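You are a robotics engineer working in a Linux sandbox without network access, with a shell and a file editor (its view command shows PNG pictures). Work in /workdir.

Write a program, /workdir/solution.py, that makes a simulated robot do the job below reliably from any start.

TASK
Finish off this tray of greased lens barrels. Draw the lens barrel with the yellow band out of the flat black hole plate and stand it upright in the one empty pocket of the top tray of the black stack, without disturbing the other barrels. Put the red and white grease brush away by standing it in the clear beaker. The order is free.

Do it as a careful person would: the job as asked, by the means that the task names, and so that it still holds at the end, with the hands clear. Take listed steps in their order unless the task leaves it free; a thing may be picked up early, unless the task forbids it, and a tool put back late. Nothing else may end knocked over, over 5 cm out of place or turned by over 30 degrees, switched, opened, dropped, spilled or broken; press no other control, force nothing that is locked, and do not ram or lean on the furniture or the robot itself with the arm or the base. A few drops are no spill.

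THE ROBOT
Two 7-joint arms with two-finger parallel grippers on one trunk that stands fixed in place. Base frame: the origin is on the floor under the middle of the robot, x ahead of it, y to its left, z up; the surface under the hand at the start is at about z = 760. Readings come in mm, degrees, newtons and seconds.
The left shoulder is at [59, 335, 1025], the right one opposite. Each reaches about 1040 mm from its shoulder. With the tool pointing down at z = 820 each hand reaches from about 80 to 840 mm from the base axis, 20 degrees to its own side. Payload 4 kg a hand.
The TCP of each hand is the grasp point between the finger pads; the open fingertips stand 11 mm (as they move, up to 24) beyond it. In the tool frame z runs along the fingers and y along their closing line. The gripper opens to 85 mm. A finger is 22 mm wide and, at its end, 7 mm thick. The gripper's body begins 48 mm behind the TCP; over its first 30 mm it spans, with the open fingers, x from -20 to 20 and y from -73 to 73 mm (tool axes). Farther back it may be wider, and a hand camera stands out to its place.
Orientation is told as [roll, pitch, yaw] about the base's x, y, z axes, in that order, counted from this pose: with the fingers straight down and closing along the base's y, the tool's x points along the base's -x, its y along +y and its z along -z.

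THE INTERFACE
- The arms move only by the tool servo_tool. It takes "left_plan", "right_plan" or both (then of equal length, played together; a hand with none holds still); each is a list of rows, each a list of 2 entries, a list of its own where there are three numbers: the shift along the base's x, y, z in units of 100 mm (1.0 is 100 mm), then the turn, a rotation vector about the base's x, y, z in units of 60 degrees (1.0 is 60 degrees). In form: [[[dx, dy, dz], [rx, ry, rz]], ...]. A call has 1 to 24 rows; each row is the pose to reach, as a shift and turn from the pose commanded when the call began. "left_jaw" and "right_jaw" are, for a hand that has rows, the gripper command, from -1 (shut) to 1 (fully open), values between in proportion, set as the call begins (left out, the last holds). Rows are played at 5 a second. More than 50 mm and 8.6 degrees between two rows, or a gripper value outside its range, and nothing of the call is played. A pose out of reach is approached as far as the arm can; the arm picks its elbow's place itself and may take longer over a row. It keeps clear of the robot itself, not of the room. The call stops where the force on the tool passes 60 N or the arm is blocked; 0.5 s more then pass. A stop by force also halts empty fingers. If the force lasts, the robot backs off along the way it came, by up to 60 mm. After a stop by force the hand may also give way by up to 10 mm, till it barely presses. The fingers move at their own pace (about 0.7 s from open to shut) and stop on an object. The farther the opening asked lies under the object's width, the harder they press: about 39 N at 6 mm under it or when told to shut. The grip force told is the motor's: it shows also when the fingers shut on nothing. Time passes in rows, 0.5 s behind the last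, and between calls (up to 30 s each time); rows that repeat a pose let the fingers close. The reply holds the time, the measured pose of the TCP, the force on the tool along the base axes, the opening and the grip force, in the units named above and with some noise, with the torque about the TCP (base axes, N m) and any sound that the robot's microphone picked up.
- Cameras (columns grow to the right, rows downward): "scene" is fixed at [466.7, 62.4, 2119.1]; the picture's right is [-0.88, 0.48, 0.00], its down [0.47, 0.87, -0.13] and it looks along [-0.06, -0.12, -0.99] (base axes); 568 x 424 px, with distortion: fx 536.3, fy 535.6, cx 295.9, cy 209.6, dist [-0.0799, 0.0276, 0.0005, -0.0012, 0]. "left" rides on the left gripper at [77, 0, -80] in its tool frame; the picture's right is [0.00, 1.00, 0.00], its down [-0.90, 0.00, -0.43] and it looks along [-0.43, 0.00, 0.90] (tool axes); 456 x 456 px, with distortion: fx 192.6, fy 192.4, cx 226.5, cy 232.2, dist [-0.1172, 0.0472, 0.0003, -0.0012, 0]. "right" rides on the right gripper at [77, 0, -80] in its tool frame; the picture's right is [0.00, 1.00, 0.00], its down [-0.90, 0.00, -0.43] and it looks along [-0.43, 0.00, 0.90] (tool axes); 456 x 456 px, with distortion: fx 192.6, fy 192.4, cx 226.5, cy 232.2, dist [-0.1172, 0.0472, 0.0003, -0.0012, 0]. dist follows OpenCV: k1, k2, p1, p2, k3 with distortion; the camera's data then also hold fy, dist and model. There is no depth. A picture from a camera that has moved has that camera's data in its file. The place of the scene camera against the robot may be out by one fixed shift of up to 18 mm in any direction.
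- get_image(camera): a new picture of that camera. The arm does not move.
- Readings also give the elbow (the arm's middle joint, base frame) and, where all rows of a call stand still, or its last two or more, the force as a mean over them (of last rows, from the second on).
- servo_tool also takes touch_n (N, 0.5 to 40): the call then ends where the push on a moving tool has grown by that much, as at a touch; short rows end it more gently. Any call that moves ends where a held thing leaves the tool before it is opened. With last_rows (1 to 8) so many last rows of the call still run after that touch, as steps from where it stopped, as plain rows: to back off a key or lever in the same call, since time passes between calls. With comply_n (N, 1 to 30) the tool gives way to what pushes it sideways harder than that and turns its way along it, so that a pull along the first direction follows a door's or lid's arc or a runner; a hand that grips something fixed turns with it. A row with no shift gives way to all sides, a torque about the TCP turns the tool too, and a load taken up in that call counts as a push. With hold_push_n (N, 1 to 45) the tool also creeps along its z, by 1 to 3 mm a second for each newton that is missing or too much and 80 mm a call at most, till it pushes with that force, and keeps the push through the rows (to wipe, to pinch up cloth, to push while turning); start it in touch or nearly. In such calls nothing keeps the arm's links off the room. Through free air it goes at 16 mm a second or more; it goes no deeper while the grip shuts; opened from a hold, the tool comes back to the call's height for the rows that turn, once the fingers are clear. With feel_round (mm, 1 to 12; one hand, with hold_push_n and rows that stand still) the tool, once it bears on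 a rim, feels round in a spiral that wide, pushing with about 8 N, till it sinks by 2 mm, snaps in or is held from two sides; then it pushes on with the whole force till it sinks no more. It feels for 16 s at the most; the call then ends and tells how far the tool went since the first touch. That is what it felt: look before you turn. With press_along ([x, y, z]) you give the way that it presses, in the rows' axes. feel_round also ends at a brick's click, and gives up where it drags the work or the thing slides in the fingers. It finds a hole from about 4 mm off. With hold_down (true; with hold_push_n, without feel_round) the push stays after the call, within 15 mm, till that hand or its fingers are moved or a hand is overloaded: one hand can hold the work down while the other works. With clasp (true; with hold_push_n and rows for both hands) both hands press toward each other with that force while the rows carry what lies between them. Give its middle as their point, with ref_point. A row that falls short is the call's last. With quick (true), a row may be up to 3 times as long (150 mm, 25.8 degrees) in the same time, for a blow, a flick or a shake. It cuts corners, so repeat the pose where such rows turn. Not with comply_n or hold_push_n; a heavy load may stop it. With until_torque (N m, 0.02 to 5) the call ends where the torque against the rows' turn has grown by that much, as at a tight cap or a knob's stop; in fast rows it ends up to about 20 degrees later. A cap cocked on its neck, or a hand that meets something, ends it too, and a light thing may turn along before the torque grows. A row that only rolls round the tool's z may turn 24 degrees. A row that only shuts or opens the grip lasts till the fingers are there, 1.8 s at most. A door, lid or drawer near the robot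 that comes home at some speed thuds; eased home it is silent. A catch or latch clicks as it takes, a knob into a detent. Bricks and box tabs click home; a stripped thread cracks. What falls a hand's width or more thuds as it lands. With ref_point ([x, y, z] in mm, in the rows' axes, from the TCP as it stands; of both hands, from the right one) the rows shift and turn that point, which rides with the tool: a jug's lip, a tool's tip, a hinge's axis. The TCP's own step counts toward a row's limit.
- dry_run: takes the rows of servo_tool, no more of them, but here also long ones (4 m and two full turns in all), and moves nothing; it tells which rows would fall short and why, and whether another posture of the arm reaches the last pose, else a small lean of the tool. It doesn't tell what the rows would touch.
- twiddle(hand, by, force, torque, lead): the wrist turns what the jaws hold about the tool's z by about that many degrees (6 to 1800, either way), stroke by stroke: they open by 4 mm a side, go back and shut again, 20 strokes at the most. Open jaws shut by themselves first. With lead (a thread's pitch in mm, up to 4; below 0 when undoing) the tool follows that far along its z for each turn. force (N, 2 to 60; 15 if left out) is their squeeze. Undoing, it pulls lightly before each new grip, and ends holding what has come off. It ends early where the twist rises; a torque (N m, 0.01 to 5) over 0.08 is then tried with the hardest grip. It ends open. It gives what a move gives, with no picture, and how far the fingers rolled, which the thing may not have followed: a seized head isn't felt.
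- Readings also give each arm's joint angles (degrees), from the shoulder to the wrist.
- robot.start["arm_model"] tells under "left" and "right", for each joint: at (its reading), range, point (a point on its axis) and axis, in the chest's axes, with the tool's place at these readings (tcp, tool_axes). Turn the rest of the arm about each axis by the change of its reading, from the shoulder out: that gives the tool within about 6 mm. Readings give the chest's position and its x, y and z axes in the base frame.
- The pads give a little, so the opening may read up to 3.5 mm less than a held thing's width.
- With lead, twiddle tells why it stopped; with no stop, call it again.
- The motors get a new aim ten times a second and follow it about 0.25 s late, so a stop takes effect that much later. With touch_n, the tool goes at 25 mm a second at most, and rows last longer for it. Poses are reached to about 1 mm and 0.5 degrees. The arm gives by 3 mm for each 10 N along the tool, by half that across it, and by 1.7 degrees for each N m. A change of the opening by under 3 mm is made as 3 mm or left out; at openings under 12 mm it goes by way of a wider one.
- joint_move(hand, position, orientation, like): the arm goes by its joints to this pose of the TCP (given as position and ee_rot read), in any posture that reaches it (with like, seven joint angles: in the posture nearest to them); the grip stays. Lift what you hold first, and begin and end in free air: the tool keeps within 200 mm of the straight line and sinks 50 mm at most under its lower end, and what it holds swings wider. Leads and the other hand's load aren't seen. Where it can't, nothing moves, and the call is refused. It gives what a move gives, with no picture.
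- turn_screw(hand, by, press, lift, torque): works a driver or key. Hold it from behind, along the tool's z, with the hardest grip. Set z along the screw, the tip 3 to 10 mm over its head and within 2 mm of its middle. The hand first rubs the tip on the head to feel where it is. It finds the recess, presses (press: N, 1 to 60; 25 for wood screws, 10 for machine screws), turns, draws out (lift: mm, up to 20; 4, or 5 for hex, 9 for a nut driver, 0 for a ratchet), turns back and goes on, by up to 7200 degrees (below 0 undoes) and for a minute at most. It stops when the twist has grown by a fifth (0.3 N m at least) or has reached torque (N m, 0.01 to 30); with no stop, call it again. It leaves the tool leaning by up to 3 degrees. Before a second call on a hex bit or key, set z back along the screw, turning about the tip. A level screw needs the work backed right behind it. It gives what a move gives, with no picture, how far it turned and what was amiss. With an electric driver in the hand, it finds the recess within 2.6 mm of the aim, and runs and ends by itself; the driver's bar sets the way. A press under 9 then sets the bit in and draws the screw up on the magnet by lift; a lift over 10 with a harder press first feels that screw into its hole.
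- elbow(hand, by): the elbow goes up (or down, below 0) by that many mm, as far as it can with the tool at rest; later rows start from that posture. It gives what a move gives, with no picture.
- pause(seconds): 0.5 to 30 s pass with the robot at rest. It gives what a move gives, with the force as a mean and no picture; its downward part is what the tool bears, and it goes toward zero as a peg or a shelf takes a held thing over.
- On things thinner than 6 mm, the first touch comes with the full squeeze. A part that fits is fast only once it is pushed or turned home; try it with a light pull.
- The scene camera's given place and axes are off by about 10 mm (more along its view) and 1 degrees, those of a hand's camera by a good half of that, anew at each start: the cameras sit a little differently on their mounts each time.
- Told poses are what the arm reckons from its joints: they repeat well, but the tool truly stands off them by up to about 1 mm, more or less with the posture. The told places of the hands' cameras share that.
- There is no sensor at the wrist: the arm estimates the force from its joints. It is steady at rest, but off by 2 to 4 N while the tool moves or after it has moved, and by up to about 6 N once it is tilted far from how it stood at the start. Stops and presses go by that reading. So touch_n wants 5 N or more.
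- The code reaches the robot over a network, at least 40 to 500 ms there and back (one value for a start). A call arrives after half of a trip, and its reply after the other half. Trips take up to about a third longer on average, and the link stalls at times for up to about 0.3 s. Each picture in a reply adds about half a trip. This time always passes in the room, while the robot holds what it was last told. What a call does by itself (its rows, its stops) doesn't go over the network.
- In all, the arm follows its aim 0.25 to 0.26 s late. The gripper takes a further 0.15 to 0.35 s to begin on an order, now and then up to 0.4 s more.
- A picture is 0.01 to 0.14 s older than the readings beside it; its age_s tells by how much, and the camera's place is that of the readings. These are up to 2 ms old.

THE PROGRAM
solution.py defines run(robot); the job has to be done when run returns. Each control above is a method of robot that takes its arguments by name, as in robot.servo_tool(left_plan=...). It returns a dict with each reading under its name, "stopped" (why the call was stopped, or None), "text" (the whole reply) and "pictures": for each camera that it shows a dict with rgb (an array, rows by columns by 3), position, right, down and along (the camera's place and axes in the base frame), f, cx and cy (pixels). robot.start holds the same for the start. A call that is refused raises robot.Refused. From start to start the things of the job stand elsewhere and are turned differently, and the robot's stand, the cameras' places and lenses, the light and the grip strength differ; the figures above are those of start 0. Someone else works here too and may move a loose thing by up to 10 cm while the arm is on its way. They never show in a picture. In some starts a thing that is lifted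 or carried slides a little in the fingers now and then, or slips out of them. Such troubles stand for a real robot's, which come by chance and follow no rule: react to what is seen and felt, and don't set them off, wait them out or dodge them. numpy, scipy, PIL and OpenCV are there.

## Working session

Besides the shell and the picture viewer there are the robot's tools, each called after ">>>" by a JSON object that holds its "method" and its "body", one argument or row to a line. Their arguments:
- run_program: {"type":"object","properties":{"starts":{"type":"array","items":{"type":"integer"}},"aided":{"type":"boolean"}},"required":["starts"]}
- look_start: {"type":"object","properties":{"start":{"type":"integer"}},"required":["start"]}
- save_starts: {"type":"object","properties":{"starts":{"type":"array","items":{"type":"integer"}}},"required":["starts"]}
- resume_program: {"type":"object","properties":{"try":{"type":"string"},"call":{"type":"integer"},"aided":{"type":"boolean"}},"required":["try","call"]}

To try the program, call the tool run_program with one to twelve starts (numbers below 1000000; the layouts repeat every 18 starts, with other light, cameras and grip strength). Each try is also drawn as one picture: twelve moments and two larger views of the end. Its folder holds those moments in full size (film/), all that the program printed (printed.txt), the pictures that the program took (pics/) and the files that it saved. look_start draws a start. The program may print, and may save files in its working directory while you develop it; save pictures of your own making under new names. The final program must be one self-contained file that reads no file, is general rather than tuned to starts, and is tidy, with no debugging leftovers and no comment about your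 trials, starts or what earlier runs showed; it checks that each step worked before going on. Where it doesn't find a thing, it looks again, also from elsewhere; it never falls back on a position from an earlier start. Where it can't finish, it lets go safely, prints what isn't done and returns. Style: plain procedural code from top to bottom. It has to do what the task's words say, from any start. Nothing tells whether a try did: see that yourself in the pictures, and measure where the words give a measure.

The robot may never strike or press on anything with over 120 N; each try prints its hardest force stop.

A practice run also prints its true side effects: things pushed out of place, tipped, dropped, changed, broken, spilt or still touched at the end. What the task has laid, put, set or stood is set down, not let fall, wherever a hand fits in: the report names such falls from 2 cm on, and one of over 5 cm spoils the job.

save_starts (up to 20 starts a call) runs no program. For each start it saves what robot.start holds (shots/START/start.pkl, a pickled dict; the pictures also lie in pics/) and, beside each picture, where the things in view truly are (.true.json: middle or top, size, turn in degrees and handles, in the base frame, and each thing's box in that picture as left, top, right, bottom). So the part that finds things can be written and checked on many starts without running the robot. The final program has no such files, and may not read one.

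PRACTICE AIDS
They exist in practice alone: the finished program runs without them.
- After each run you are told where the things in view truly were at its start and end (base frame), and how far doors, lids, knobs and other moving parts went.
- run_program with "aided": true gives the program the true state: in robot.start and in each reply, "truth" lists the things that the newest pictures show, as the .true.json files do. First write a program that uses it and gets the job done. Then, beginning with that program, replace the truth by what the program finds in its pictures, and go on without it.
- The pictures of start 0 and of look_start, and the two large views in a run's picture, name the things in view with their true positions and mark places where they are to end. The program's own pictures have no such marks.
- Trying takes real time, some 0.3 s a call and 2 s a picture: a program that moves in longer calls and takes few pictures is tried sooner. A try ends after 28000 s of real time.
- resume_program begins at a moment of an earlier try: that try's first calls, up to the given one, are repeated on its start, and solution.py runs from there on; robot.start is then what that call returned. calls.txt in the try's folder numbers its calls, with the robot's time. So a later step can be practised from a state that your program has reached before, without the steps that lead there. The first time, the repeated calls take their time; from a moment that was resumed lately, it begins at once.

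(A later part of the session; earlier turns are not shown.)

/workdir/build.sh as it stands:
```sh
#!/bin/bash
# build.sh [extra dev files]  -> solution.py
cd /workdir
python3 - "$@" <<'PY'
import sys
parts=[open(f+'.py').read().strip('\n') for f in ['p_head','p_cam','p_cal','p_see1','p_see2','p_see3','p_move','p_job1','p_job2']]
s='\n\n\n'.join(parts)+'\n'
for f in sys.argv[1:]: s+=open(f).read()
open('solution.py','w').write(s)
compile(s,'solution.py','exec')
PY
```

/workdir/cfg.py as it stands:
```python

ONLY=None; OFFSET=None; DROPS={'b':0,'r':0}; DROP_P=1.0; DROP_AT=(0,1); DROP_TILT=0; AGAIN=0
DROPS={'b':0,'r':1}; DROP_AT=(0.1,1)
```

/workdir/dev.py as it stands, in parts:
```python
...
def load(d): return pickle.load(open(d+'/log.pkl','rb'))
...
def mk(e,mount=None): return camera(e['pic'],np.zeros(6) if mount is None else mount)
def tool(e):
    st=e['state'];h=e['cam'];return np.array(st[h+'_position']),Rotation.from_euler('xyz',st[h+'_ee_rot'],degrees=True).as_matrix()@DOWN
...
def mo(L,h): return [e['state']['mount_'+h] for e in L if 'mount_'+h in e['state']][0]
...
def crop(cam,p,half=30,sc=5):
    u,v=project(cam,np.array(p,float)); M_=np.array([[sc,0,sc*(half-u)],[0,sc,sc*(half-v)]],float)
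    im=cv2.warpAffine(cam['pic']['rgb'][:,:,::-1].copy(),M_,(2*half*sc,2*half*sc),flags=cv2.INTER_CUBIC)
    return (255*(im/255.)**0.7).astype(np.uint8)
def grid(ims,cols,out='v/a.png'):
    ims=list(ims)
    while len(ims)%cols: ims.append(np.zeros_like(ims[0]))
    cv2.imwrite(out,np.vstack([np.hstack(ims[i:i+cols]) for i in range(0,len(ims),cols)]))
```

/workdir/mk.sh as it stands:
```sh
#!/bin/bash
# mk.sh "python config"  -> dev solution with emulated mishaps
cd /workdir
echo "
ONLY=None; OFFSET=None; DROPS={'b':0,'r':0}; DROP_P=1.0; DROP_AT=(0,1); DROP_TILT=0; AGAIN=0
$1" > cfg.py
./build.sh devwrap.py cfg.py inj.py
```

>>> {"method": "run_program", "body": {
  "starts": [2001,2002,2003,2004]
}}

```text
start 2001: the program ran to its end; ended at 171 s after 100 calls; force stops 0; side effects: none; picture: runs/021_start2001/film.png
truly, at the start (base frame, mm): sample lens barrel middle [484.0, 44.0, 790.0], turned -90.0 degrees; front right pocket top [488.0, 167.0, 854.0], turned -77.0 degrees; grease brush middle [434.0, -211.0, 764.0], turned 65.0 degrees; beaker top [803.0, -165.0, 764.0], turned 170.0 degrees; lens barrel middle [478.0, 211.0, 872.0], turned -90.0 degrees; lens barrel middle [468.0, 255.0, 872.0], turned -90.0 degrees; lens barrel middle [523.0, 222.0, 872.0], turned -90.0 degrees; lens barrel middle [533.0, 178.0, 872.0], turned -90.0 degrees; lens barrel middle [513.0, 266.0, 872.0], turned -90.0 degrees; lens barrel middle [458.0, 299.0, 872.0], turned -90.0 degrees; lens barrel middle [503.0, 309.0, 872.0], turned -90.0 degrees; lens barrel middle [568.0, 232.0, 872.0], turned -90.0 degrees; lens barrel middle [578.0, 188.0, 872.0], turned -90.0 degrees; lens barrel middle [558.0, 276.0, 872.0], turned -90.0 degrees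; top blister tray middle [562.0, 254.0, 862.0], turned -77.0 degrees; lens barrel middle [548.0, 320.0, 872.0], turned -90.0 degrees
truly, at the end (base frame, mm): sample lens barrel middle [487.0, 166.0, 872.0], turned -90.0 degrees; front right pocket top [488.0, 167.0, 854.0], turned -77.0 degrees; grease brush middle [827.0, -154.0, 854.0], turned 21.0 degrees; beaker top [803.0, -165.0, 764.0], turned 170.0 degrees; lens barrel middle [458.0, 299.0, 872.0], turned -90.0 degrees; lens barrel middle [503.0, 309.0, 872.0], turned -90.0 degrees; lens barrel middle [548.0, 320.0, 872.0], turned -90.0 degrees; lens barrel middle [468.0, 255.0, 872.0], turned -90.0 degrees; lens barrel middle [513.0, 266.0, 872.0], turned -90.0 degrees; greased lens barrel middle [592.0, 330.0, 872.0], turned -136.0 degrees; lens barrel middle [558.0, 276.0, 872.0], turned -90.0 degrees; greased lens barrel middle [602.0, 286.0, 872.0], turned -128.0 degrees; lens barrel middle [478.0, 211.0, 872.0], turned -90.0 degrees; lens barrel middle [523.0, 222.0, 872.0], turned -90.0 degrees; top blister tray middle [562.0, 254.0, 862.0], turned -77.0 degrees; lens barrel middle [568.0, 232.0, 872.0], turned -90.0 degrees

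start 2002: the program ran to its end; ended at 161 s after 101 calls; force stops 0; side effects: none; picture: runs/021_start2002/film.png
truly, at the start (base frame, mm): sample lens barrel middle [534.0, 44.0, 790.0], turned -90.0 degrees; front right pocket top [538.0, 167.0, 854.0], turned -77.0 degrees; grease brush middle [484.0, -211.0, 764.0], turned 65.0 degrees; beaker top [801.0, -131.0, 764.0], turned 103.0 degrees; lens barrel middle [528.0, 211.0, 872.0], turned -90.0 degrees; lens barrel middle [583.0, 178.0, 872.0], turned -90.0 degrees; lens barrel middle [518.0, 255.0, 872.0], turned -90.0 degrees; lens barrel middle [573.0, 222.0, 872.0], turned -90.0 degrees; lens barrel middle [563.0, 265.0, 872.0], turned -90.0 degrees; lens barrel middle [508.0, 299.0, 872.0], turned -90.0 degrees; lens barrel middle [628.0, 188.0, 872.0], turned -90.0 degrees; lens barrel middle [618.0, 232.0, 872.0], turned -90.0 degrees; lens barrel middle [484.0, 78.0, 790.0], turned -150.0 degrees; lens barrel middle [553.0, 309.0, 872.0], turned -90.0 degrees; top blister tray middle [612.0, 253.0, 862.0], turned -77.0 degrees; lens barrel middle [608.0, 276.0, 872.0], turned -90.0 degrees
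truly, at the end (base frame, mm): sample lens barrel middle [539.0, 167.0, 872.0], turned -90.0 degrees; front right pocket top [538.0, 167.0, 854.0], turned -77.0 degrees; grease brush middle [823.0, -117.0, 855.0], turned 25.0 degrees; beaker top [801.0, -131.0, 764.0], turned 103.0 degrees; lens barrel middle [508.0, 299.0, 872.0], turned -90.0 degrees; lens barrel middle [553.0, 309.0, 872.0], turned -90.0 degrees; lens barrel middle [518.0, 255.0, 872.0], turned -90.0 degrees; lens barrel middle [598.0, 320.0, 872.0], turned -90.0 degrees; lens barrel middle [563.0, 265.0, 872.0], turned -90.0 degrees; lens barrel middle [608.0, 276.0, 872.0], turned -90.0 degrees; lens barrel middle [528.0, 211.0, 872.0], turned -90.0 degrees; greased lens barrel middle [642.0, 330.0, 872.0], turned -136.0 degrees; lens barrel middle [573.0, 222.0, 872.0], turned -90.0 degrees; black mesh dust cover middle [511.0, -372.0, 793.0], its own corners [[446.0, -328.0, 762.0], [409.0, -434.0, 762.0], [606.0, -470.0, 765.0], [605.0, -279.0, 762.0]], 66% lying open; clear tray cover middle [519.0, -609.0, 858.0], turned -100.0 degrees; top blister tray middle [612.0, 253.0, 862.0], turned -77.0 degrees

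start 2003: the program ran to its end; ended at 235 s after 140 calls; force stops 0; side effects: none; picture: runs/021_start2003/film.png
truly, at the start (base frame, mm): sample lens barrel middle [584.0, 94.0, 790.0], turned -90.0 degrees; front right pocket top [588.0, 217.0, 854.0], turned -77.0 degrees; grease brush middle [534.0, -161.0, 764.0], turned 65.0 degrees; beaker top [850.0, -120.0, 764.0], turned -90.0 degrees; lens barrel middle [578.0, 261.0, 872.0], turned -90.0 degrees; lens barrel middle [568.0, 305.0, 872.0], turned -90.0 degrees; lens barrel middle [633.0, 228.0, 872.0], turned -90.0 degrees; lens barrel middle [623.0, 272.0, 872.0], turned -90.0 degrees; lens barrel middle [558.0, 349.0, 872.0], turned -90.0 degrees; lens barrel middle [534.0, 128.0, 790.0], turned -150.0 degrees; lens barrel middle [613.0, 315.0, 872.0], turned -90.0 degrees; lens barrel middle [678.0, 238.0, 872.0], turned -90.0 degrees; lens barrel middle [603.0, 359.0, 872.0], turned -90.0 degrees; folded white wipe middle [507.0, -91.0, 765.0], its own corners [[511.0, -29.0, 761.0], [504.0, -29.0, 762.0], [500.0, -31.0, 763.0], [511.0, -33.0, 764.0]], 28% lying open; lens barrel middle [668.0, 282.0, 872.0], turned -90.0 degrees; black mesh dust cover middle [562.0, -321.0, 794.0], its own corners [[497.0, -278.0, 762.0], [458.0, -376.0, 763.0], [656.0, -420.0, 765.0], [654.0, -228.0, 762.0]], 65% lying open
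truly, at the end (base frame, mm): sample lens barrel middle [590.0, 217.0, 872.0], turned -56.0 degrees; front right pocket top [588.0, 217.0, 854.0], turned -77.0 degrees; grease brush middle [873.0, -106.0, 855.0], turned 23.0 degrees; beaker top [850.0, -120.0, 764.0], turned -90.0 degrees; lens barrel middle [558.0, 349.0, 872.0], turned -90.0 degrees; lens barrel middle [568.0, 305.0, 872.0], turned -90.0 degrees; lens barrel middle [603.0, 359.0, 872.0], turned -90.0 degrees; lens barrel middle [613.0, 315.0, 872.0], turned -90.0 degrees; lens barrel middle [578.0, 261.0, 872.0], turned -90.0 degrees; lens barrel middle [648.0, 369.0, 872.0], turned -90.0 degrees; clear tray cover middle [569.0, -559.0, 858.0], turned -100.0 degrees; lens barrel middle [623.0, 272.0, 872.0], turned -90.0 degrees; clear tray cover middle [569.0, -559.0, 850.0], turned -100.0 degrees; lens barrel middle [658.0, 326.0, 872.0], turned -90.0 degrees; clear tray cover middle [569.0, -559.0, 841.0], turned -100.0 degrees; clear tray cover middle [569.0, -558.0, 833.0], turned -100.0 degrees
truly, parts that move: loupe case lid turns from 0 (shut) to 100 (open) degrees: -0 at the start, -0 to -0 on the way, -0 at the end

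start 2004: the program ran to its end; ended at 184 s after 100 calls; force stops 0; side effects: none; picture: runs/021_start2004/film.png
truly, at the start (base frame, mm): sample lens barrel middle [484.0, 44.0, 790.0], turned -90.0 degrees; front right pocket top [488.0, 167.0, 854.0], turned -77.0 degrees; grease brush middle [434.0, -211.0, 764.0], turned 65.0 degrees; beaker top [795.0, -164.0, 764.0], turned 173.0 degrees; lens barrel middle [478.0, 211.0, 872.0], turned -90.0 degrees; lens barrel middle [533.0, 178.0, 872.0], turned -90.0 degrees; lens barrel middle [523.0, 222.0, 872.0], turned -90.0 degrees; lens barrel middle [468.0, 255.0, 872.0], turned -90.0 degrees; lens barrel middle [578.0, 188.0, 872.0], turned -90.0 degrees; lens barrel middle [513.0, 266.0, 872.0], turned -90.0 degrees; lens barrel middle [568.0, 232.0, 872.0], turned -90.0 degrees; lens barrel middle [458.0, 299.0, 872.0], turned -90.0 degrees; greased lens barrel middle [622.0, 198.0, 872.0], turned -137.0 degrees; top blister tray middle [562.0, 254.0, 862.0], turned -77.0 degrees; lens barrel middle [558.0, 276.0, 872.0], turned -90.0 degrees; lens barrel middle [503.0, 309.0, 872.0], turned -90.0 degrees
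truly, at the end (base frame, mm): sample lens barrel middle [489.0, 166.0, 872.0], turned -89.0 degrees; front right pocket top [488.0, 167.0, 854.0], turned -77.0 degrees; grease brush middle [820.0, -154.0, 854.0], turned 23.0 degrees; beaker top [795.0, -164.0, 764.0], turned 173.0 degrees; lens barrel middle [458.0, 299.0, 872.0], turned -90.0 degrees; lens barrel middle [503.0, 309.0, 872.0], turned -90.0 degrees; lens barrel middle [548.0, 320.0, 872.0], turned -90.0 degrees; lens barrel middle [468.0, 255.0, 872.0], turned -90.0 degrees; lens barrel middle [513.0, 265.0, 872.0], turned -90.0 degrees; greased lens barrel middle [592.0, 330.0, 872.0], turned -136.0 degrees; lens barrel middle [558.0, 276.0, 872.0], turned -90.0 degrees; greased lens barrel middle [602.0, 286.0, 872.0], turned -128.0 degrees; lens barrel middle [478.0, 211.0, 872.0], turned -90.0 degrees; lens barrel middle [523.0, 222.0, 872.0], turned -90.0 degrees; top blister tray middle [562.0, 254.0, 862.0], turned -77.0 degrees; lens barrel middle [568.0, 232.0, 872.0], turned -90.0 degrees
```

View /workdir/runs/021_start2003/film.png

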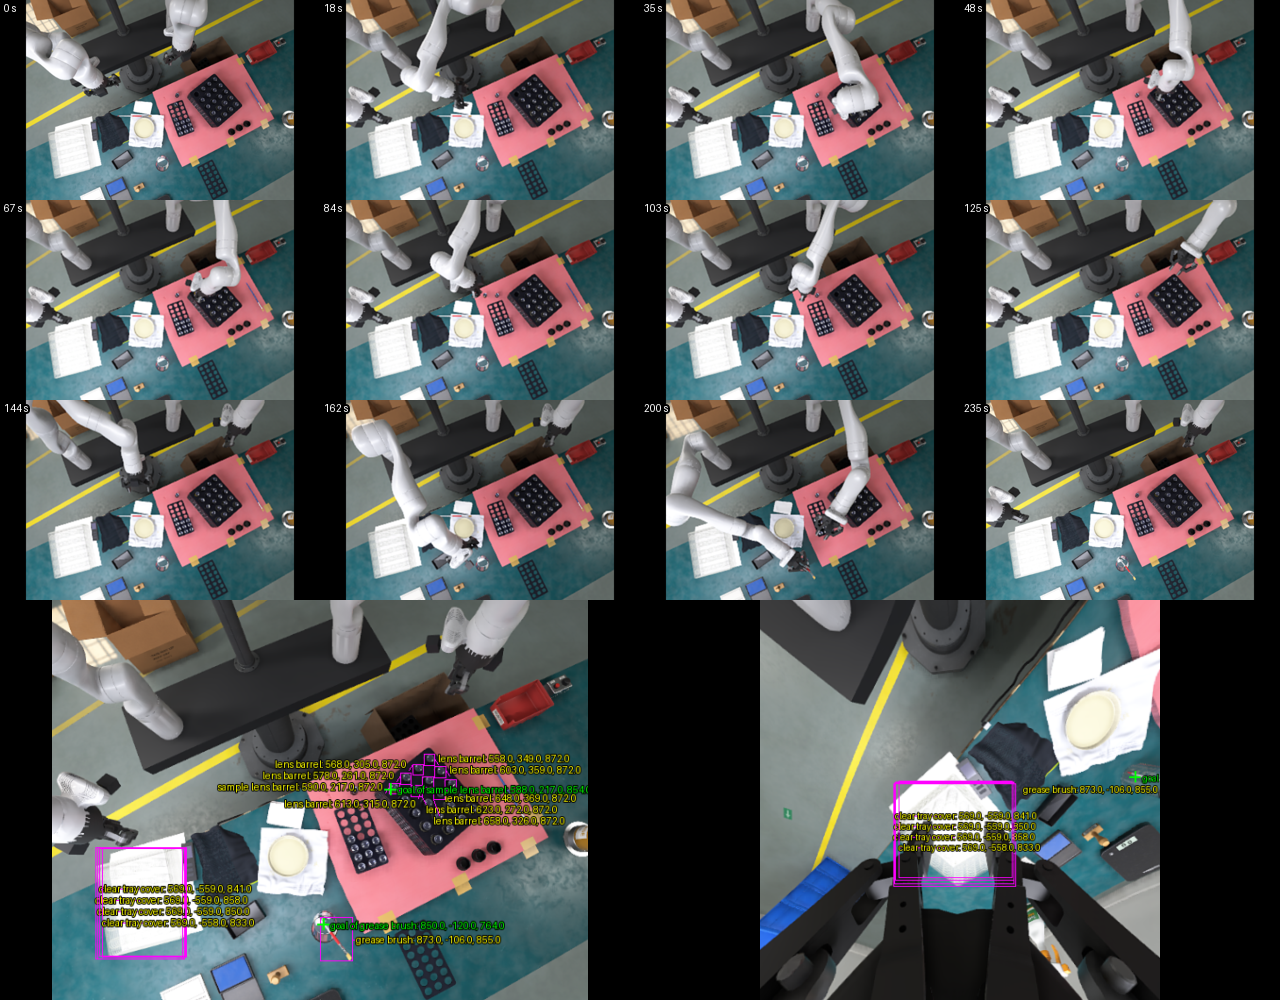

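```bash
cd /workdir && cp solution.py old/solution_021.py; cat runs/021_start2003/calls.txt | cut -c1-150 | sed -n 20,110p
```

```text
20 29.8 s get_image
21 32.4 s servo_tool
22 32.5 s get_image
23 35.0 s servo_tool
24 35.1 s get_image
25 37.2 s servo_tool
26 37.3 s get_image
27 38.5 s dry_run
28 38.6 s dry_run
29 40.9 s servo_tool
30 41.0 s get_image
31 44.0 s servo_tool
32 45.4 s servo_tool
33 45.5 s get_image
34 47.6 s servo_tool
35 47.7 s get_image
36 50.4 s servo_tool
37 52.5 s servo_tool
38 54.7 s servo_tool
39 56.5 s servo_tool
40 58.7 s servo_tool
41 60.3 s servo_tool
42 62.5 s servo_tool
43 64.5 s servo_tool
44 66.6 s servo_tool
45 66.7 s dry_run
46 69.3 s servo_tool
47 72.6 s servo_tool
48 73.8 s servo_tool
49 74.8 s servo_tool
50 77.6 s servo_tool
51 77.7 s get_image
52 80.2 s servo_tool
53 80.3 s get_image
54 83.5 s servo_tool
55 83.6 s get_image
56 85.7 s servo_tool
57 85.8 s get_image
58 89.1 s servo_tool
59 89.2 s get_image
60 91.4 s servo_tool
61 91.5 s get_image
62 94.1 s servo_tool
63 94.2 s get_image
64 97.3 s servo_tool
65 97.4 s get_image
66 98.5 s dry_run
67 98.6 s dry_run
68 103.0 s servo_tool
69 103.2 s get_image
70 106.3 s servo_tool
71 107.8 s servo_tool
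72 107.8 s get_image
73 110.9 s servo_tool
74 111.0 s get_image
75 113.8 s servo_tool
76 116.7 s servo_tool
77 117.8 s servo_tool
78 118.9 s servo_tool
79 120.5 s servo_tool
80 120.6 s get_image
81 122.7 s servo_tool
82 122.8 s get_image
83 125.2 s servo_tool
84 125.3 s get_image
85 128.1 s servo_tool
86 128.2 s get_image
87 135.6 s joint_move
88 135.7 s get_image
89 138.4 s servo_tool
90 138.6 s get_image
91 140.3 s servo_tool
92 140.5 s get_image
93 142.5 s servo_tool
94 142.6 s get_image
95 144.4 s servo_tool
96 144.5 s get_image
97 146.8 s servo_tool
98 146.9 s get_image
99 149.3 s servo_tool
100 149.4 s get_image
101 151.8 s servo_tool
102 151.9 s get_image
103 153.7 s servo_tool
104 153.8 s get_image
105 159.7 s servo_tool
106 159.8 s get_image
107 162.2 s servo_tool
108 162.3 s get_image
109 164.7 s servo_tool
110 164.8 s get_image
```

```bash
cd /workdir && ./mk.sh "ONLY='barrel'" && echo ok
```

```text
ok
```

>>> {"method": "run_program", "body": {
  "starts": [2003,13,201,403,706,908],
  "aided": true
}}

```text
start 2003: the program ran to its end; ended at 130 s after 86 calls; force stops 0; side effects: none; picture: runs/022_start2003/film.png
truly, at the start (base frame, mm): sample lens barrel middle [584.0, 94.0, 790.0], turned -90.0 degrees; front right pocket top [588.0, 217.0, 854.0], turned -77.0 degrees; grease brush middle [534.0, -161.0, 764.0], turned 65.0 degrees; beaker top [850.0, -120.0, 764.0], turned -90.0 degrees; lens barrel middle [578.0, 261.0, 872.0], turned -90.0 degrees; lens barrel middle [568.0, 305.0, 872.0], turned -90.0 degrees; lens barrel middle [633.0, 228.0, 872.0], turned -90.0 degrees; lens barrel middle [623.0, 272.0, 872.0], turned -90.0 degrees; lens barrel middle [558.0, 349.0, 872.0], turned -90.0 degrees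; lens barrel middle [534.0, 128.0, 790.0], turned -150.0 degrees; lens barrel middle [613.0, 315.0, 872.0], turned -90.0 degrees; lens barrel middle [678.0, 238.0, 872.0], turned -90.0 degrees; lens barrel middle [603.0, 359.0, 872.0], turned -90.0 degrees; folded white wipe middle [507.0, -91.0, 765.0], its own corners [[511.0, -29.0, 761.0], [504.0, -29.0, 762.0], [500.0, -31.0, 763.0], [511.0, -33.0, 764.0]], 28% lying open; lens barrel middle [668.0, 282.0, 872.0], turned -90.0 degrees; black mesh dust cover middle [562.0, -321.0, 794.0], its own corners [[497.0, -278.0, 762.0], [458.0, -376.0, 763.0], [656.0, -420.0, 765.0], [654.0, -228.0, 762.0]], 65% lying open
truly, at the end (base frame, mm): sample lens barrel middle [588.0, 215.0, 872.0], turned -54.0 degrees; front right pocket top [588.0, 216.0, 854.0], turned -77.0 degrees; grease brush middle [534.0, -161.0, 764.0], turned 65.0 degrees; beaker top [850.0, -120.0, 764.0], turned -90.0 degrees; lens barrel middle [558.0, 348.0, 872.0], turned -90.0 degrees; lens barrel middle [568.0, 304.0, 872.0], turned -90.0 degrees; lens barrel middle [603.0, 358.0, 872.0], turned -90.0 degrees; lens barrel middle [613.0, 315.0, 872.0], turned -90.0 degrees; lens barrel middle [578.0, 260.0, 872.0], turned -90.0 degrees; lens barrel middle [648.0, 369.0, 872.0], turned -90.0 degrees; clear tray cover middle [569.0, -559.0, 858.0], turned -100.0 degrees; lens barrel middle [623.0, 271.0, 872.0], turned -90.0 degrees; clear tray cover middle [569.0, -559.0, 850.0], turned -100.0 degrees; lens barrel middle [658.0, 325.0, 872.0], turned -90.0 degrees; clear tray cover middle [569.0, -559.0, 841.0], turned -100.0 degrees; clear tray cover middle [569.0, -558.0, 833.0], turned -100.0 degrees
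36 true [584.  94. 790.] 0 err [-0. -0.  0.] tilt 5 ([45.0, 0.0], None, 0, [589.0, 215.0, 872.0], 45, 40.0, 940)
94 true [503.  89. 790.] 0 err [ 1. -0. -0.] tilt 1 ([45.0, 0.0], None, 0, [589.0, 215.0, 872.0], 45, 40.0, 940)
t 130 pics 30 takes 2/0 pokes 11

start 13: the program ran to its end; ended at 84 s after 53 calls; force stops 0; side effects: none; picture: runs/022_start13/film.png
truly, at the start (base frame, mm): sample lens barrel middle [534.0, -6.0, 790.0], turned -90.0 degrees; front right pocket top [538.0, 117.0, 854.0], turned -77.0 degrees; grease brush middle [484.0, -261.0, 764.0], turned 65.0 degrees; beaker top [800.0, -220.0, 764.0], turned -90.0 degrees; lens barrel middle [528.0, 161.0, 872.0], turned -90.0 degrees; lens barrel middle [583.0, 128.0, 872.0], turned -90.0 degrees; lens barrel middle [518.0, 205.0, 872.0], turned -90.0 degrees; lens barrel middle [573.0, 172.0, 872.0], turned -90.0 degrees; lens barrel middle [563.0, 215.0, 872.0], turned -90.0 degrees; lens barrel middle [508.0, 249.0, 872.0], turned -90.0 degrees; lens barrel middle [628.0, 138.0, 872.0], turned -90.0 degrees; lens barrel middle [618.0, 182.0, 872.0], turned -90.0 degrees; lens barrel middle [553.0, 259.0, 872.0], turned -90.0 degrees; lens barrel middle [608.0, 226.0, 872.0], turned -90.0 degrees; top blister tray middle [612.0, 203.0, 862.0], turned -77.0 degrees; lens barrel middle [484.0, 28.0, 790.0], turned -150.0 degrees
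truly, at the end (base frame, mm): sample lens barrel middle [539.0, 119.0, 872.0], turned -90.0 degrees; front right pocket top [539.0, 117.0, 854.0], turned -77.0 degrees; grease brush middle [484.0, -261.0, 764.0], turned 65.0 degrees; beaker top [800.0, -220.0, 764.0], turned -90.0 degrees; lens barrel middle [508.0, 249.0, 872.0], turned -90.0 degrees; lens barrel middle [553.0, 259.0, 872.0], turned -90.0 degrees; lens barrel middle [598.0, 269.0, 872.0], turned -90.0 degrees; lens barrel middle [518.0, 205.0, 872.0], turned -90.0 degrees; lens barrel middle [563.0, 215.0, 872.0], turned -90.0 degrees; black mesh dust cover middle [512.0, -421.0, 794.0], its own corners [[447.0, -378.0, 762.0], [408.0, -476.0, 763.0], [606.0, -520.0, 765.0], [604.0, -328.0, 762.0]], 65% lying open; greased lens barrel middle [642.0, 280.0, 872.0], turned -136.0 degrees; lens barrel middle [608.0, 226.0, 872.0], turned -90.0 degrees; lens barrel middle [529.0, 161.0, 872.0], turned -90.0 degrees; lens barrel middle [574.0, 172.0, 872.0], turned -90.0 degrees; greased lens barrel middle [653.0, 236.0, 872.0], turned -128.0 degrees; greased lens barrel middle [687.0, 290.0, 872.0], turned 155.0 degrees
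38 true [534.  -6. 790.] 0 err [0. 0. 0.] tilt 1 ([45.0, 0.0], None, 0, [539.0, 116.0, 872.0], 45, 40.0, 940)
t 84 pics 19 takes 1/0 pokes 7

start 201: the program ran to its end; ended at 85 s after 47 calls; force stops 0; side effects: none; picture: runs/022_start201/film.png
truly, at the start (base frame, mm): sample lens barrel middle [484.0, 44.0, 790.0], turned -90.0 degrees; front right pocket top [488.0, 167.0, 854.0], turned -77.0 degrees; grease brush middle [434.0, -211.0, 764.0], turned 65.0 degrees; beaker top [803.0, -165.0, 764.0], turned 170.0 degrees; lens barrel middle [478.0, 211.0, 872.0], turned -90.0 degrees; lens barrel middle [468.0, 255.0, 872.0], turned -90.0 degrees; lens barrel middle [533.0, 178.0, 872.0], turned -90.0 degrees; lens barrel middle [523.0, 222.0, 872.0], turned -90.0 degrees; lens barrel middle [513.0, 265.0, 872.0], turned -90.0 degrees; lens barrel middle [458.0, 299.0, 872.0], turned -90.0 degrees; lens barrel middle [578.0, 188.0, 872.0], turned -90.0 degrees; lens barrel middle [568.0, 232.0, 872.0], turned -90.0 degrees; lens barrel middle [503.0, 309.0, 872.0], turned -90.0 degrees; lens barrel middle [558.0, 276.0, 872.0], turned -90.0 degrees; top blister tray middle [562.0, 253.0, 862.0], turned -77.0 degrees; lens barrel middle [548.0, 320.0, 872.0], turned -90.0 degrees
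truly, at the end (base frame, mm): sample lens barrel middle [488.0, 166.0, 872.0], turned -89.0 degrees; front right pocket top [488.0, 167.0, 854.0], turned -77.0 degrees; grease brush middle [434.0, -211.0, 764.0], turned 65.0 degrees; beaker top [803.0, -165.0, 764.0], turned 170.0 degrees; lens barrel middle [458.0, 299.0, 872.0], turned -90.0 degrees; lens barrel middle [503.0, 309.0, 872.0], turned -90.0 degrees; lens barrel middle [548.0, 320.0, 872.0], turned -90.0 degrees; lens barrel middle [468.0, 255.0, 872.0], turned -90.0 degrees; lens barrel middle [513.0, 265.0, 872.0], turned -90.0 degrees; greased lens barrel middle [592.0, 330.0, 872.0], turned -136.0 degrees; lens barrel middle [558.0, 276.0, 872.0], turned -90.0 degrees; greased lens barrel middle [602.0, 286.0, 872.0], turned -128.0 degrees; lens barrel middle [478.0, 211.0, 872.0], turned -90.0 degrees; lens barrel middle [523.0, 222.0, 872.0], turned -90.0 degrees; greased lens barrel middle [637.0, 340.0, 872.0], turned 155.0 degrees; top blister tray middle [562.0, 253.0, 862.0], turned -77.0 degrees
45 true [484.  44. 790.] 0 err [-0.  0.  1.] tilt 8 ([45.0, 0.0], None, 0, [488.0, 167.0, 872.0], 45, 40.0, 940)
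t 85 pics 19 takes 1/0 pokes 1

start 403: the program ran to its end; ended at 66 s after 47 calls; force stops 0; side effects: none; picture: runs/022_start403/film.png
truly, at the start (base frame, mm): sample lens barrel middle [534.0, 94.0, 790.0], turned -90.0 degrees; front right pocket top [538.0, 217.0, 854.0], turned -77.0 degrees; grease brush middle [484.0, -161.0, 764.0], turned 65.0 degrees; beaker top [873.0, -122.0, 764.0], turned -147.0 degrees; lens barrel middle [528.0, 261.0, 872.0], turned -90.0 degrees; lens barrel middle [518.0, 305.0, 872.0], turned -90.0 degrees; lens barrel middle [583.0, 228.0, 872.0], turned -90.0 degrees; lens barrel middle [573.0, 272.0, 872.0], turned -90.0 degrees; lens barrel middle [508.0, 349.0, 872.0], turned -90.0 degrees; lens barrel middle [563.0, 315.0, 872.0], turned -90.0 degrees; lens barrel middle [628.0, 238.0, 872.0], turned -90.0 degrees; lens barrel middle [553.0, 359.0, 872.0], turned -90.0 degrees; lens barrel middle [618.0, 282.0, 872.0], turned -90.0 degrees; lens barrel middle [484.0, 128.0, 790.0], turned -150.0 degrees; lens barrel middle [608.0, 326.0, 872.0], turned -90.0 degrees; top blister tray middle [612.0, 303.0, 862.0], turned -77.0 degrees
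truly, at the end (base frame, mm): sample lens barrel middle [538.0, 215.0, 872.0], turned -90.0 degrees; front right pocket top [538.0, 217.0, 854.0], turned -77.0 degrees; grease brush middle [484.0, -161.0, 764.0], turned 65.0 degrees; beaker top [873.0, -122.0, 764.0], turned -147.0 degrees; lens barrel middle [508.0, 349.0, 872.0], turned -90.0 degrees; lens barrel middle [553.0, 359.0, 872.0], turned -90.0 degrees; lens barrel middle [518.0, 305.0, 872.0], turned -90.0 degrees; lens barrel middle [563.0, 315.0, 872.0], turned -90.0 degrees; lens barrel middle [598.0, 370.0, 872.0], turned -90.0 degrees; lens barrel middle [528.0, 261.0, 872.0], turned -90.0 degrees; lens barrel middle [608.0, 326.0, 872.0], turned -90.0 degrees; lens barrel middle [573.0, 272.0, 872.0], turned -90.0 degrees; clear tray cover middle [519.0, -559.0, 858.0], turned -100.0 degrees; greased lens barrel middle [642.0, 380.0, 872.0], turned -136.0 degrees; clear tray cover middle [519.0, -559.0, 850.0], turned -100.0 degrees; top blister tray middle [612.0, 303.0, 862.0], turned -77.0 degrees
34 true [534.  94. 790.] 0 err [-1. -0. -0.] tilt 4 ([45.0, 0.0], None, 0, [538.0, 215.0, 872.0], 45, 40.0, 940)
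t 66 pics 19 takes 1/0 pokes 1

start 706: the program ran to its end; ended at 100 s after 53 calls; force stops 0; side effects: none; picture: runs/022_start706/film.png
truly, at the start (base frame, mm): sample lens barrel middle [534.0, 44.0, 790.0], turned -90.0 degrees; front right pocket top [538.0, 167.0, 854.0], turned -77.0 degrees; grease brush middle [484.0, -211.0, 764.0], turned 65.0 degrees; beaker top [801.0, -131.0, 764.0], turned 103.0 degrees; lens barrel middle [528.0, 211.0, 872.0], turned -90.0 degrees; lens barrel middle [518.0, 255.0, 872.0], turned -90.0 degrees; lens barrel middle [508.0, 299.0, 872.0], turned -90.0 degrees; lens barrel middle [583.0, 178.0, 872.0], turned -90.0 degrees; lens barrel middle [573.0, 222.0, 872.0], turned -90.0 degrees; lens barrel middle [563.0, 265.0, 872.0], turned -90.0 degrees; lens barrel middle [553.0, 309.0, 872.0], turned -90.0 degrees; lens barrel middle [484.0, 78.0, 790.0], turned -150.0 degrees; folded white wipe middle [457.0, -141.0, 765.0], its own corners [[461.0, -79.0, 761.0], [454.0, -79.0, 762.0], [450.0, -81.0, 763.0], [461.0, -83.0, 764.0]], 28% lying open; lens barrel middle [628.0, 188.0, 872.0], turned -90.0 degrees; lens barrel middle [618.0, 232.0, 872.0], turned -90.0 degrees; lens barrel middle [608.0, 276.0, 872.0], turned -90.0 degrees
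truly, at the end (base frame, mm): sample lens barrel middle [539.0, 169.0, 872.0], turned -83.0 degrees; front right pocket top [539.0, 167.0, 854.0], turned -77.0 degrees; grease brush middle [484.0, -211.0, 764.0], turned 65.0 degrees; beaker top [801.0, -131.0, 764.0], turned 103.0 degrees; lens barrel middle [508.0, 299.0, 872.0], turned -90.0 degrees; lens barrel middle [553.0, 309.0, 872.0], turned -90.0 degrees; lens barrel middle [519.0, 255.0, 872.0], turned -90.0 degrees; lens barrel middle [598.0, 320.0, 872.0], turned -90.0 degrees; lens barrel middle [564.0, 265.0, 872.0], turned -90.0 degrees; lens barrel middle [609.0, 276.0, 872.0], turned -90.0 degrees; lens barrel middle [529.0, 211.0, 872.0], turned -90.0 degrees; greased lens barrel middle [643.0, 330.0, 872.0], turned -136.0 degrees; lens barrel middle [574.0, 222.0, 872.0], turned -90.0 degrees; black mesh dust cover middle [512.0, -371.0, 794.0], its own corners [[447.0, -328.0, 762.0], [408.0, -426.0, 763.0], [606.0, -470.0, 765.0], [604.0, -278.0, 762.0]], 65% lying open; clear tray cover middle [519.0, -609.0, 858.0], turned -100.0 degrees; top blister tray middle [613.0, 254.0, 862.0], turned -77.0 degrees
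truly, parts that move: loupe case lid turns from 0 (shut) to 100 (open) degrees: -0 at the start, -0 to -0 on the way, -0 at the end
45 true [534.  44. 790.] 0 err [-1. -0. -1.] tilt 5 ([45.0, 0.0], None, 0, [539.0, 166.0, 872.0], 45, 40.0, 940)
t 100 pics 19 takes 1/0 pokes 7

start 908: the program ran to its end; ended at 70 s after 47 calls; force stops 0; side effects: none; picture: runs/022_start908/film.png
truly, at the start (base frame, mm): sample lens barrel middle [484.0, 44.0, 790.0], turned -90.0 degrees; front right pocket top [488.0, 167.0, 854.0], turned -77.0 degrees; grease brush middle [434.0, -211.0, 764.0], turned 65.0 degrees; beaker top [750.0, -170.0, 764.0], turned -90.0 degrees; lens barrel middle [478.0, 211.0, 872.0], turned -90.0 degrees; lens barrel middle [533.0, 178.0, 872.0], turned -90.0 degrees; lens barrel middle [523.0, 222.0, 872.0], turned -90.0 degrees; lens barrel middle [468.0, 255.0, 872.0], turned -90.0 degrees; lens barrel middle [578.0, 188.0, 872.0], turned -90.0 degrees; lens barrel middle [513.0, 265.0, 872.0], turned -90.0 degrees; lens barrel middle [568.0, 232.0, 872.0], turned -90.0 degrees; lens barrel middle [458.0, 299.0, 872.0], turned -90.0 degrees; greased lens barrel middle [622.0, 198.0, 872.0], turned -137.0 degrees; top blister tray middle [562.0, 253.0, 862.0], turned -77.0 degrees; lens barrel middle [558.0, 276.0, 872.0], turned -90.0 degrees; lens barrel middle [503.0, 309.0, 872.0], turned -90.0 degrees
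truly, at the end (base frame, mm): sample lens barrel middle [489.0, 165.0, 872.0], turned -90.0 degrees; front right pocket top [488.0, 167.0, 854.0], turned -77.0 degrees; grease brush middle [434.0, -211.0, 764.0], turned 65.0 degrees; beaker top [750.0, -170.0, 764.0], turned -90.0 degrees; lens barrel middle [458.0, 299.0, 872.0], turned -90.0 degrees; lens barrel middle [503.0, 309.0, 872.0], turned -90.0 degrees; lens barrel middle [548.0, 320.0, 872.0], turned -90.0 degrees; lens barrel middle [468.0, 255.0, 872.0], turned -90.0 degrees; lens barrel middle [513.0, 265.0, 872.0], turned -90.0 degrees; greased lens barrel middle [592.0, 330.0, 872.0], turned -136.0 degrees; lens barrel middle [558.0, 276.0, 872.0], turned -90.0 degrees; greased lens barrel middle [602.0, 286.0, 872.0], turned -128.0 degrees; lens barrel middle [478.0, 211.0, 872.0], turned -90.0 degrees; lens barrel middle [523.0, 222.0, 872.0], turned -90.0 degrees; greased lens barrel middle [637.0, 340.0, 872.0], turned 155.0 degrees; top blister tray middle [562.0, 253.0, 862.0], turned -77.0 degrees
36 true [484.  44. 790.] 0 err [-0. -0.  1.] tilt 8 ([45.0, 0.0], None, 0, [488.0, 166.0, 872.0], 45, 40.0, 940)
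t 70 pics 19 takes 1/0 pokes 1
```

```bash
cd /workdir && for s in 2003 13 706 201 403 908; do echo "== $s"; awk '/> take_barrel/{c++} c==1' runs/022_start$s/log.txt | awk '/= carry_barrel/{exit} {print}' | cut -c1-190 | grep -v "pic " | head -24; done
```

```text
== 2003
  36.1 > take_barrel
  39.8    l 8 [583.7  93.7 857.2] [ 0.  0. 45.] gap 40.0 0.0 F [ 0.  0. -1.] [  7  51 -35  73  30  66  91]  
  39.8  = fit_barrel [[584.15, 93.66, 790.01], [0.0, 0.0, 1.0], 0.69]
  39.8  = shows_barrel True
  43.0    l 12 [584.3  93.8 816.1] [ 0.  0. 45.] gap 40.0 0.0 F [ 0.  -0.6 -0.9] [  7  54 -34  75  31  61  90]  
  44.2    l 1 [584.5  93.8 816.5] [ 0.  0. 45.] gap 24.1 33.0 F [ 0.  -0.8 -0.5] [  7  54 -34  75  31  61  90]  
  44.2  = take_barrel  True cpu 0.04
  44.2 > carry_barrel
  44.2  = see_held_barrel  [-2.29, -1.03, 19.08, -6.83] cpu 0.02
  46.5    l 7 [588.7 215.9 940. ] [ 0.  0. 45.] gap 23.7 32.7 F [-1.8 -2.1 -1.4] [ -8  42 -38  74  26  72 104]  
  46.5       T sample lens barrel [588.0, 216.0, 914.0] -97.0 0
  46.5  = see_held_barrel  [-2.73, -0.14, 18.24, 1.05] cpu 0.02
  46.5  = measure_ring (872.0, 'light') [[587.08, 215.2, 872.0], 0.77] cpu 0.00
  46.5 > lower_barrel
  49.3    l 14 [590.2 216.9 914.7] [ 0.2  7.8 45.1] gap 23.7 32.9 F [-1.  -1.3  1.3] [-11  47 -40  70  22  75 109] stopped in row 10 (left hand): the force on the tool changed by as much as 
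  49.3       T sample lens barrel [587.0, 214.0, 889.0] -97.0 8
  51.5    l 10 [592.1 218.6 908.9] [ 0.1  7.7 45.1] gap 23.7 32.7 F [ 0.4  0.7 -2.3] [-11  48 -39  71  22  74 109] stopped in row 8 (left hand): the force on the tool changed by as much as w
  51.5       T sample lens barrel [589.0, 216.0, 883.0] -97.0 8
  53.7    l 12 [588.8 215.1 915. ] [-0.1  8.2 45. ] gap 23.7 32.9 F [-0.9 -0.6  0.8] [-11  47 -40  71  21  75 109] stopped in row 8 (left hand): the force on the tool changed by as much as w
  53.7       T sample lens barrel [586.0, 212.0, 890.0] -97.0 8
  55.4    l 9 [588.4 218.  914.8] [ 0.   7.7 45. ] gap 23.7 32.8 F [-1.6  0.2  0.7] [-11  47 -40  71  22  74 109] stopped in row 5 (left hand): the force on the tool changed by as much as wa
  55.4       T sample lens barrel [585.0, 215.0, 889.0] -97.0 8
  57.4    l 11 [591.7 215.  915.4] [ 0.   7.7 45. ] gap 23.7 32.7 F [-1.   2.2  1.7] [-10  47 -40  70  22  75 109] stopped in row 7 (left hand): the force on the tool changed by as much as w
  57.4       T sample lens barrel [589.0, 212.0, 890.0] -97.0 8
== 13
  38.5 > take_barrel
  42.6    l 9 [534.   -5.8 857.9] [ 0.   0.1 45. ] gap 39.9 0.1 F [-0.3  1.7  0.4] [ 18  51 -35  71  29  66  80]  
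  42.6  = fit_barrel [[534.19, -5.31, 790.19], [0.0, 0.0, 1.0], 0.81]
  42.6  = shows_barrel True
  45.9    l 12 [534.2  -5.7 816.7] [ 0.   0.1 45. ] gap 39.9 0.0 F [-0.1  0.4  1. ] [ 19  54 -34  73  31  61  79]  
  47.2    l 1 [534.3  -5.8 817. ] [ 0.   0.1 45. ] gap 23.9 30.0 F [0.1 0.2 1.1] [ 19  54 -34  73  31  61  79]  
  47.2  = take_barrel  True cpu 0.05
  47.2 > carry_barrel
  47.2  = see_held_barrel  [-2.58, -0.38, 17.6, 0.3] cpu 0.02
  49.5    l 7 [539.7 116.8 939.6] [ 0.   0.1 45. ] gap 23.9 30.1 F [-0.4 -0.3 -0.7] [  3  40 -38  78  25  71  92]  
  49.5       T sample lens barrel [539.0, 116.0, 913.0] -90.0 0
  49.5  = see_held_barrel  [-2.32, -0.18, 19.5, -9.47] cpu 0.03
  49.5  = measure_ring (872.0, 'light') [[537.44, 116.79, 872.0], 0.78] cpu 0.01
  49.5 > lower_barrel
  52.4    l 14 [537.4 113.7 915.2] [ -0.2 -10.   45.1] gap 23.9 30.0 F [-0.4  0.4  1.3] [ 10  38 -33  85  33  64  82] stopped in row 10 (left hand): the force on the tool changed by as much 
  52.4       T sample lens barrel [540.0, 117.0, 889.0] -89.0 10
  54.1    l 9 [538.3 115.7 916. ] [ 0.5 -9.6 45. ] gap 23.9 30.3 F [-1.   0.4  0.7] [ 10  38 -33  84  33  65  83] stopped in row 5 (left hand): the force on the tool changed by as much as wa
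  54.1       T sample lens barrel [541.0, 119.0, 889.0] -90.0 10
  56.0    l 9 [536.5 112.9 909.7] [ 0.  -9.5 45.1] gap 23.9 29.7 F [0.4 0.5 0.4] [ 10  39 -33  85  33  64  82] stopped in row 6 (left hand): the force on the tool changed by as much as was a
  56.0       T sample lens barrel [539.0, 116.0, 883.0] -90.0 10
  58.1    l 11 [535.2 116.2 914.7] [ -0.1 -10.   45.1] gap 23.9 29.8 F [-0.9  0.8  1.3] [ 10  38 -33  86  33  64  82] stopped in row 7 (left hand): the force on the tool changed by as much a
  58.1       T sample lens barrel [538.0, 119.0, 888.0] -89.0 10
  60.2    l 11 [538.6 112.6 915.9] [ -0.2 -10.   44.6] gap 23.9 29.8 F [-2.   1.9  0.5] [ 10  38 -33  85  33  64  83] stopped in row 7 (left hand): the force on the tool changed by as much a
  60.2       T sample lens barrel [542.0, 115.0, 890.0] -90.0 10
== 706
  45.4 > take_barrel
  50.6    l 9 [533.   43.7 855.3] [-0.1  0.  44.9] gap 40.0 0.0 F [-0.6  0.2  1.1] [ 20  45 -21  79  17  59  91]  
  50.6  = fit_barrel [[533.37, 44.07, 788.78], [0.0, 0.0, 1.0], 0.9]
  50.6  = shows_barrel True
  54.5    l 12 [533.5  44.7 815.7] [-0.1  0.  44.9] gap 40.0 0.0 F [-0.3  0.1  1.4] [ 20  48 -20  81  18  54  90]  
  56.0    l 1 [533.5  44.7 816. ] [-0.1  0.  44.9] gap 24.0 29.4 F [-0.5  0.2  1.6] [ 20  48 -20  81  18  54  90]  
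  56.0  = take_barrel  True cpu 0.05
  56.0 > carry_barrel
  56.0  = see_held_barrel  [-1.97, 0.35, 18.65, 0.06] cpu 0.02
  59.1    l 7 [539.3 165.7 939.2] [ 0.3  0.  45.3] gap 23.5 29.9 F [-0.1  1.  -0.6] [  5  34 -22  82  14  66 105]  
  59.1       T sample lens barrel [539.0, 166.0, 914.0] -83.0 0
  59.1  = see_held_barrel  [-1.47, -0.34, 19.37, -9.09] cpu 0.02
  59.1  = measure_ring (872.0, 'light') [[537.27, 165.98, 872.0], 0.74] cpu 0.00
  59.1 > lower_barrel
  62.7    l 14 [537.6 164.8 914.2] [-0.1 -9.  44.7] gap 23.5 29.7 F [-0.5  1.9  2.3] [ 12  33 -18  90  22  58  96] stopped in row 10 (left hand): the force on the tool changed by as much as 
  62.7       T sample lens barrel [540.0, 167.0, 889.0] -83.0 9
  65.0    l 10 [539.1 165.  914.3] [-0.1 -9.  45.2] gap 23.5 29.3 F [0.2 0.5 0.5] [ 12  33 -18  90  22  58  96] stopped in row 7 (left hand): the force on the tool changed by as much as was 
  65.0       T sample lens barrel [542.0, 168.0, 889.0] -82.0 9
  67.4    l 10 [536.4 163.  908.2] [ 0.1 -9.4 44.9] gap 23.5 29.6 F [-1.5  0.1  1. ] [ 13  33 -18  90  23  57  95] stopped in row 8 (left hand): the force on the tool changed by as much as w
  67.4       T sample lens barrel [539.0, 166.0, 883.0] -83.0 9
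  69.9    l 11 [535.9 166.3 913.5] [ 0.2 -8.9 44.9] gap 23.5 29.7 F [-1.6  1.4  3.3] [ 12  33 -19  90  22  58  96] stopped in row 8 (left hand): the force on the tool changed by as much as w
  69.9       T sample lens barrel [538.0, 169.0, 888.0] -83.0 9
  72.4    l 11 [538.6 162.6 914.5] [ 0.  -9.6 44.9] gap 23.5 29.9 F [-1.4  0.7  0.8] [ 13  33 -18  90  23  58  95] stopped in row 8 (left hand): the force on the tool changed by as much as w
  72.4       T sample lens barrel [541.0, 166.0, 889.0] -83.0 10
== 201
  44.7 > take_barrel
  50.0    l 9 [483.9  43.4 858. ] [ 0.4 -0.2 45.3] gap 40.0 0.1 F [-2.2 -1.7  0.8] [ 19  41 -25  88  20  56  85]  
  50.0  = fit_barrel [[483.76, 44.25, 790.63], [0.0, 0.0, 1.0], 0.92]
  50.0  = shows_barrel True
  53.9    l 12 [484.   44.7 816.5] [-0.1  0.2 44.8] gap 40.0 0.0 F [-0.2 -2.   0.2] [ 20  44 -24  90  21  50  84]  
  55.4    l 1 [484.1  44.6 816.9] [-0.1  0.2 44.8] gap 24.1 35.5 F [-0.4 -2.2  0.2] [ 20  44 -24  90  21  50  84]  
  55.4  = take_barrel  True cpu 0.04
  55.4 > carry_barrel
  55.4  = see_held_barrel  [-2.32, 0.09, 19.32, -5.27] cpu 0.02
  58.4    l 7 [488.2 167.1 940.6] [ 0.  -0.1 44.8] gap 24.1 35.5 F [-1.9 -1.7 -1.4] [  2  29 -29  92  15  62 101]  
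  58.4       T sample lens barrel [488.0, 167.0, 914.0] -90.0 0
  58.4  = see_held_barrel  [-2.02, -0.42, 20.04, -4.1] cpu 0.02
  58.4  = measure_ring (872.0, 'light') [[487.92, 166.95, 872.0], 0.74] cpu 0.00
  58.4 > lower_barrel
  62.6    l 14 [489.  166.1 899.1] [ 0.  -0.1 45.3] gap 24.1 35.7 F [-2.  -0.4  0. ] [  3  32 -27  96  17  56  98] stopped in row 14 (left hand): the force on the tool changed by as much as 
  62.6       T sample lens barrel [488.0, 166.0, 872.0] -90.0 0
  64.1    l 1 [488.9 166.1 899.1] [ 0.  -0.1 45.3] gap 34.4 0.1 F [-2.2 -0.3 -0.7] [  3  32 -27  96  17  56  98]  
  65.4    l 2 [488.3 166.  941.2] [ 0.  -0.1 45.3] gap 34.4 0.0 F [-1.6 -0.6  0.3] [  2  29 -29  92  15  62 100]  
  65.4  = lower_barrel  True cpu 0.01
== 403
  33.9 > take_barrel
  37.4    l 8 [533.2  94.5 857.4] [ 0.  0. 45.] gap 40.0 0.1 F [-0.9  0.  -0.7] [  8  44 -32  84  26  59  89]  
  37.4  = fit_barrel [[533.79, 93.82, 789.71], [0.0, 0.0, 1.0], 1.11]
  37.4  = shows_barrel True
  40.5    l 12 [534.3  93.1 815.7] [-0.1  0.  45. ] gap 40.0 0.1 F [-1.5  0.8 -0.1] [  9  48 -30  86  28  54  87]  
  41.6    l 1 [534.4  93.1 816. ] [-0.1  0.  45. ] gap 24.4 22.8 F [-1.3  0.7  0.2] [  9  48 -30  86  28  54  87]  
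  41.6       T sample lens barrel [534.0, 93.0, 790.0] -90.0 2
  41.6  = take_barrel  True cpu 0.04
  41.6 > carry_barrel
  41.6  = see_held_barrel  [-2.6, -0.75, 16.57, -1.21] cpu 0.02
  43.9    l 7 [538.4 216.  940. ] [ 0.3  0.2 45. ] gap 24.4 22.9 F [0.2 0.3 0.1] [ -8  35 -35  85  21  67 104]  
  43.9       T sample lens barrel [538.0, 216.0, 915.0] -90.0 2
  43.9  = see_held_barrel  [-2.83, -0.93, 16.74, 2.21] cpu 0.02
  43.9  = measure_ring (872.0, 'light') [[536.95, 215.41, 872.0], 0.77] cpu 0.00
  43.9 > lower_barrel
  47.4    l 14 [538.5 214.8 897.7] [-0.1 -0.2 45. ] gap 24.1 22.7 F [-0.2 -0.1  3.1] [ -7  37 -34  89  23  60 102]  
  47.4       T sample lens barrel [539.0, 215.0, 872.0] -90.0 2
  49.0    l 1 [538.2 214.8 897.8] [ 0.  -0.2 45. ] gap 34.1 0.3 F [-0.1 -0.5 -0.9] [ -7  38 -34  89  23  60 102]  
  49.0       T sample lens barrel [538.0, 215.0, 872.0] -90.0 0
  49.9    l 2 [538.4 215.8 938.1] [-0.1 -0.2 45. ] gap 34.1 0.1 F [ 1.5  1.6 -0.8] [ -8  35 -35  86  21  66 104]  
  49.9  = lower_barrel  True cpu 0.01
== 908
  36.0 > take_barrel
  39.8    l 9 [483.4  44.2 858.2] [ 0.   0.  44.9] gap 39.9 0.1 F [-1.4  0.3 -1.1] [ 19  41 -25  88  20  55  85]  
  39.8  = fit_barrel [[483.2, 43.4, 790.53], [0.0, 0.0, 1.0], 0.27]
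  39.8  = shows_barrel True
  43.0    l 12 [483.6  43.5 816. ] [ 0.   0.  44.9] gap 39.9 0.0 F [-2.   1.1  1. ] [ 20  44 -24  90  22  50  84]  
  44.4    l 1 [483.6  43.4 816.2] [-0.1  0.  44.9] gap 24.1 43.5 F [-1.8  1.   1.2] [ 20  44 -24  90  22  50  84]  
  44.4  = take_barrel  True cpu 0.05
  44.4 > carry_barrel
  44.4  = see_held_barrel  [-2.46, -0.34, 18.28, -9.26] cpu 0.02
  46.6    l 7 [488.3 166.1 940.5] [ 0.2  0.  45.3] gap 24.1 42.3 F [0.5 0.7 1.6] [  2  29 -28  92  15  63 100]  
  46.6       T sample lens barrel [488.0, 166.0, 914.0] -90.0 0
  46.6  = see_held_barrel  [-2.22, -1.1, 19.3, -12.23] cpu 0.02
  46.6  = measure_ring (872.0, 'light') [[488.0, 165.44, 872.0], 0.69] cpu 0.00
  46.6 > lower_barrel
  50.2    l 14 [488.5 165.2 898.1] [-0.3  0.1 44.7] gap 24.1 43.0 F [0.1 0.5 1.1] [  3  32 -26  96  16  55 100] stopped in row 14 (left hand): the force on the tool changed by as much as was
  50.2       T sample lens barrel [488.0, 165.0, 872.0] -90.0 0
  51.6    l 1 [488.6 165.2 898.1] [-0.3  0.1 44.8] gap 34.3 0.0 F [0.4 0.4 0.6] [  3  32 -26  96  16  55 100]  
  52.7    l 2 [488.5 165.3 940. ] [-0.3  0.  44.7] gap 34.3 0.1 F [-0.2  0.2  0.9] [  2  29 -28  93  15  62 101]  
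  52.7  = lower_barrel  True cpu 0.01
```

```bash
cd /workdir && cat > t_x.py <<'EOF'
from dev import *
ims=[]
for d in ['runs/022_start2003','runs/022_start13','runs/022_start706','runs/022_start908']:
    L=load(d)
    E=[e for e in L if e['tag']=='carry_barrel'][:2]
    for e in E:
        cam=mk(e,mo(L,'left')); p,R=tool(e)
        ims.append(crop(cam,p+R@[0,0,20],45,3))
grid(ims,4)
print(len(glob.glob('runs/*/log.pkl')))
EOF
python3 t_x.py
```

```text
68
```

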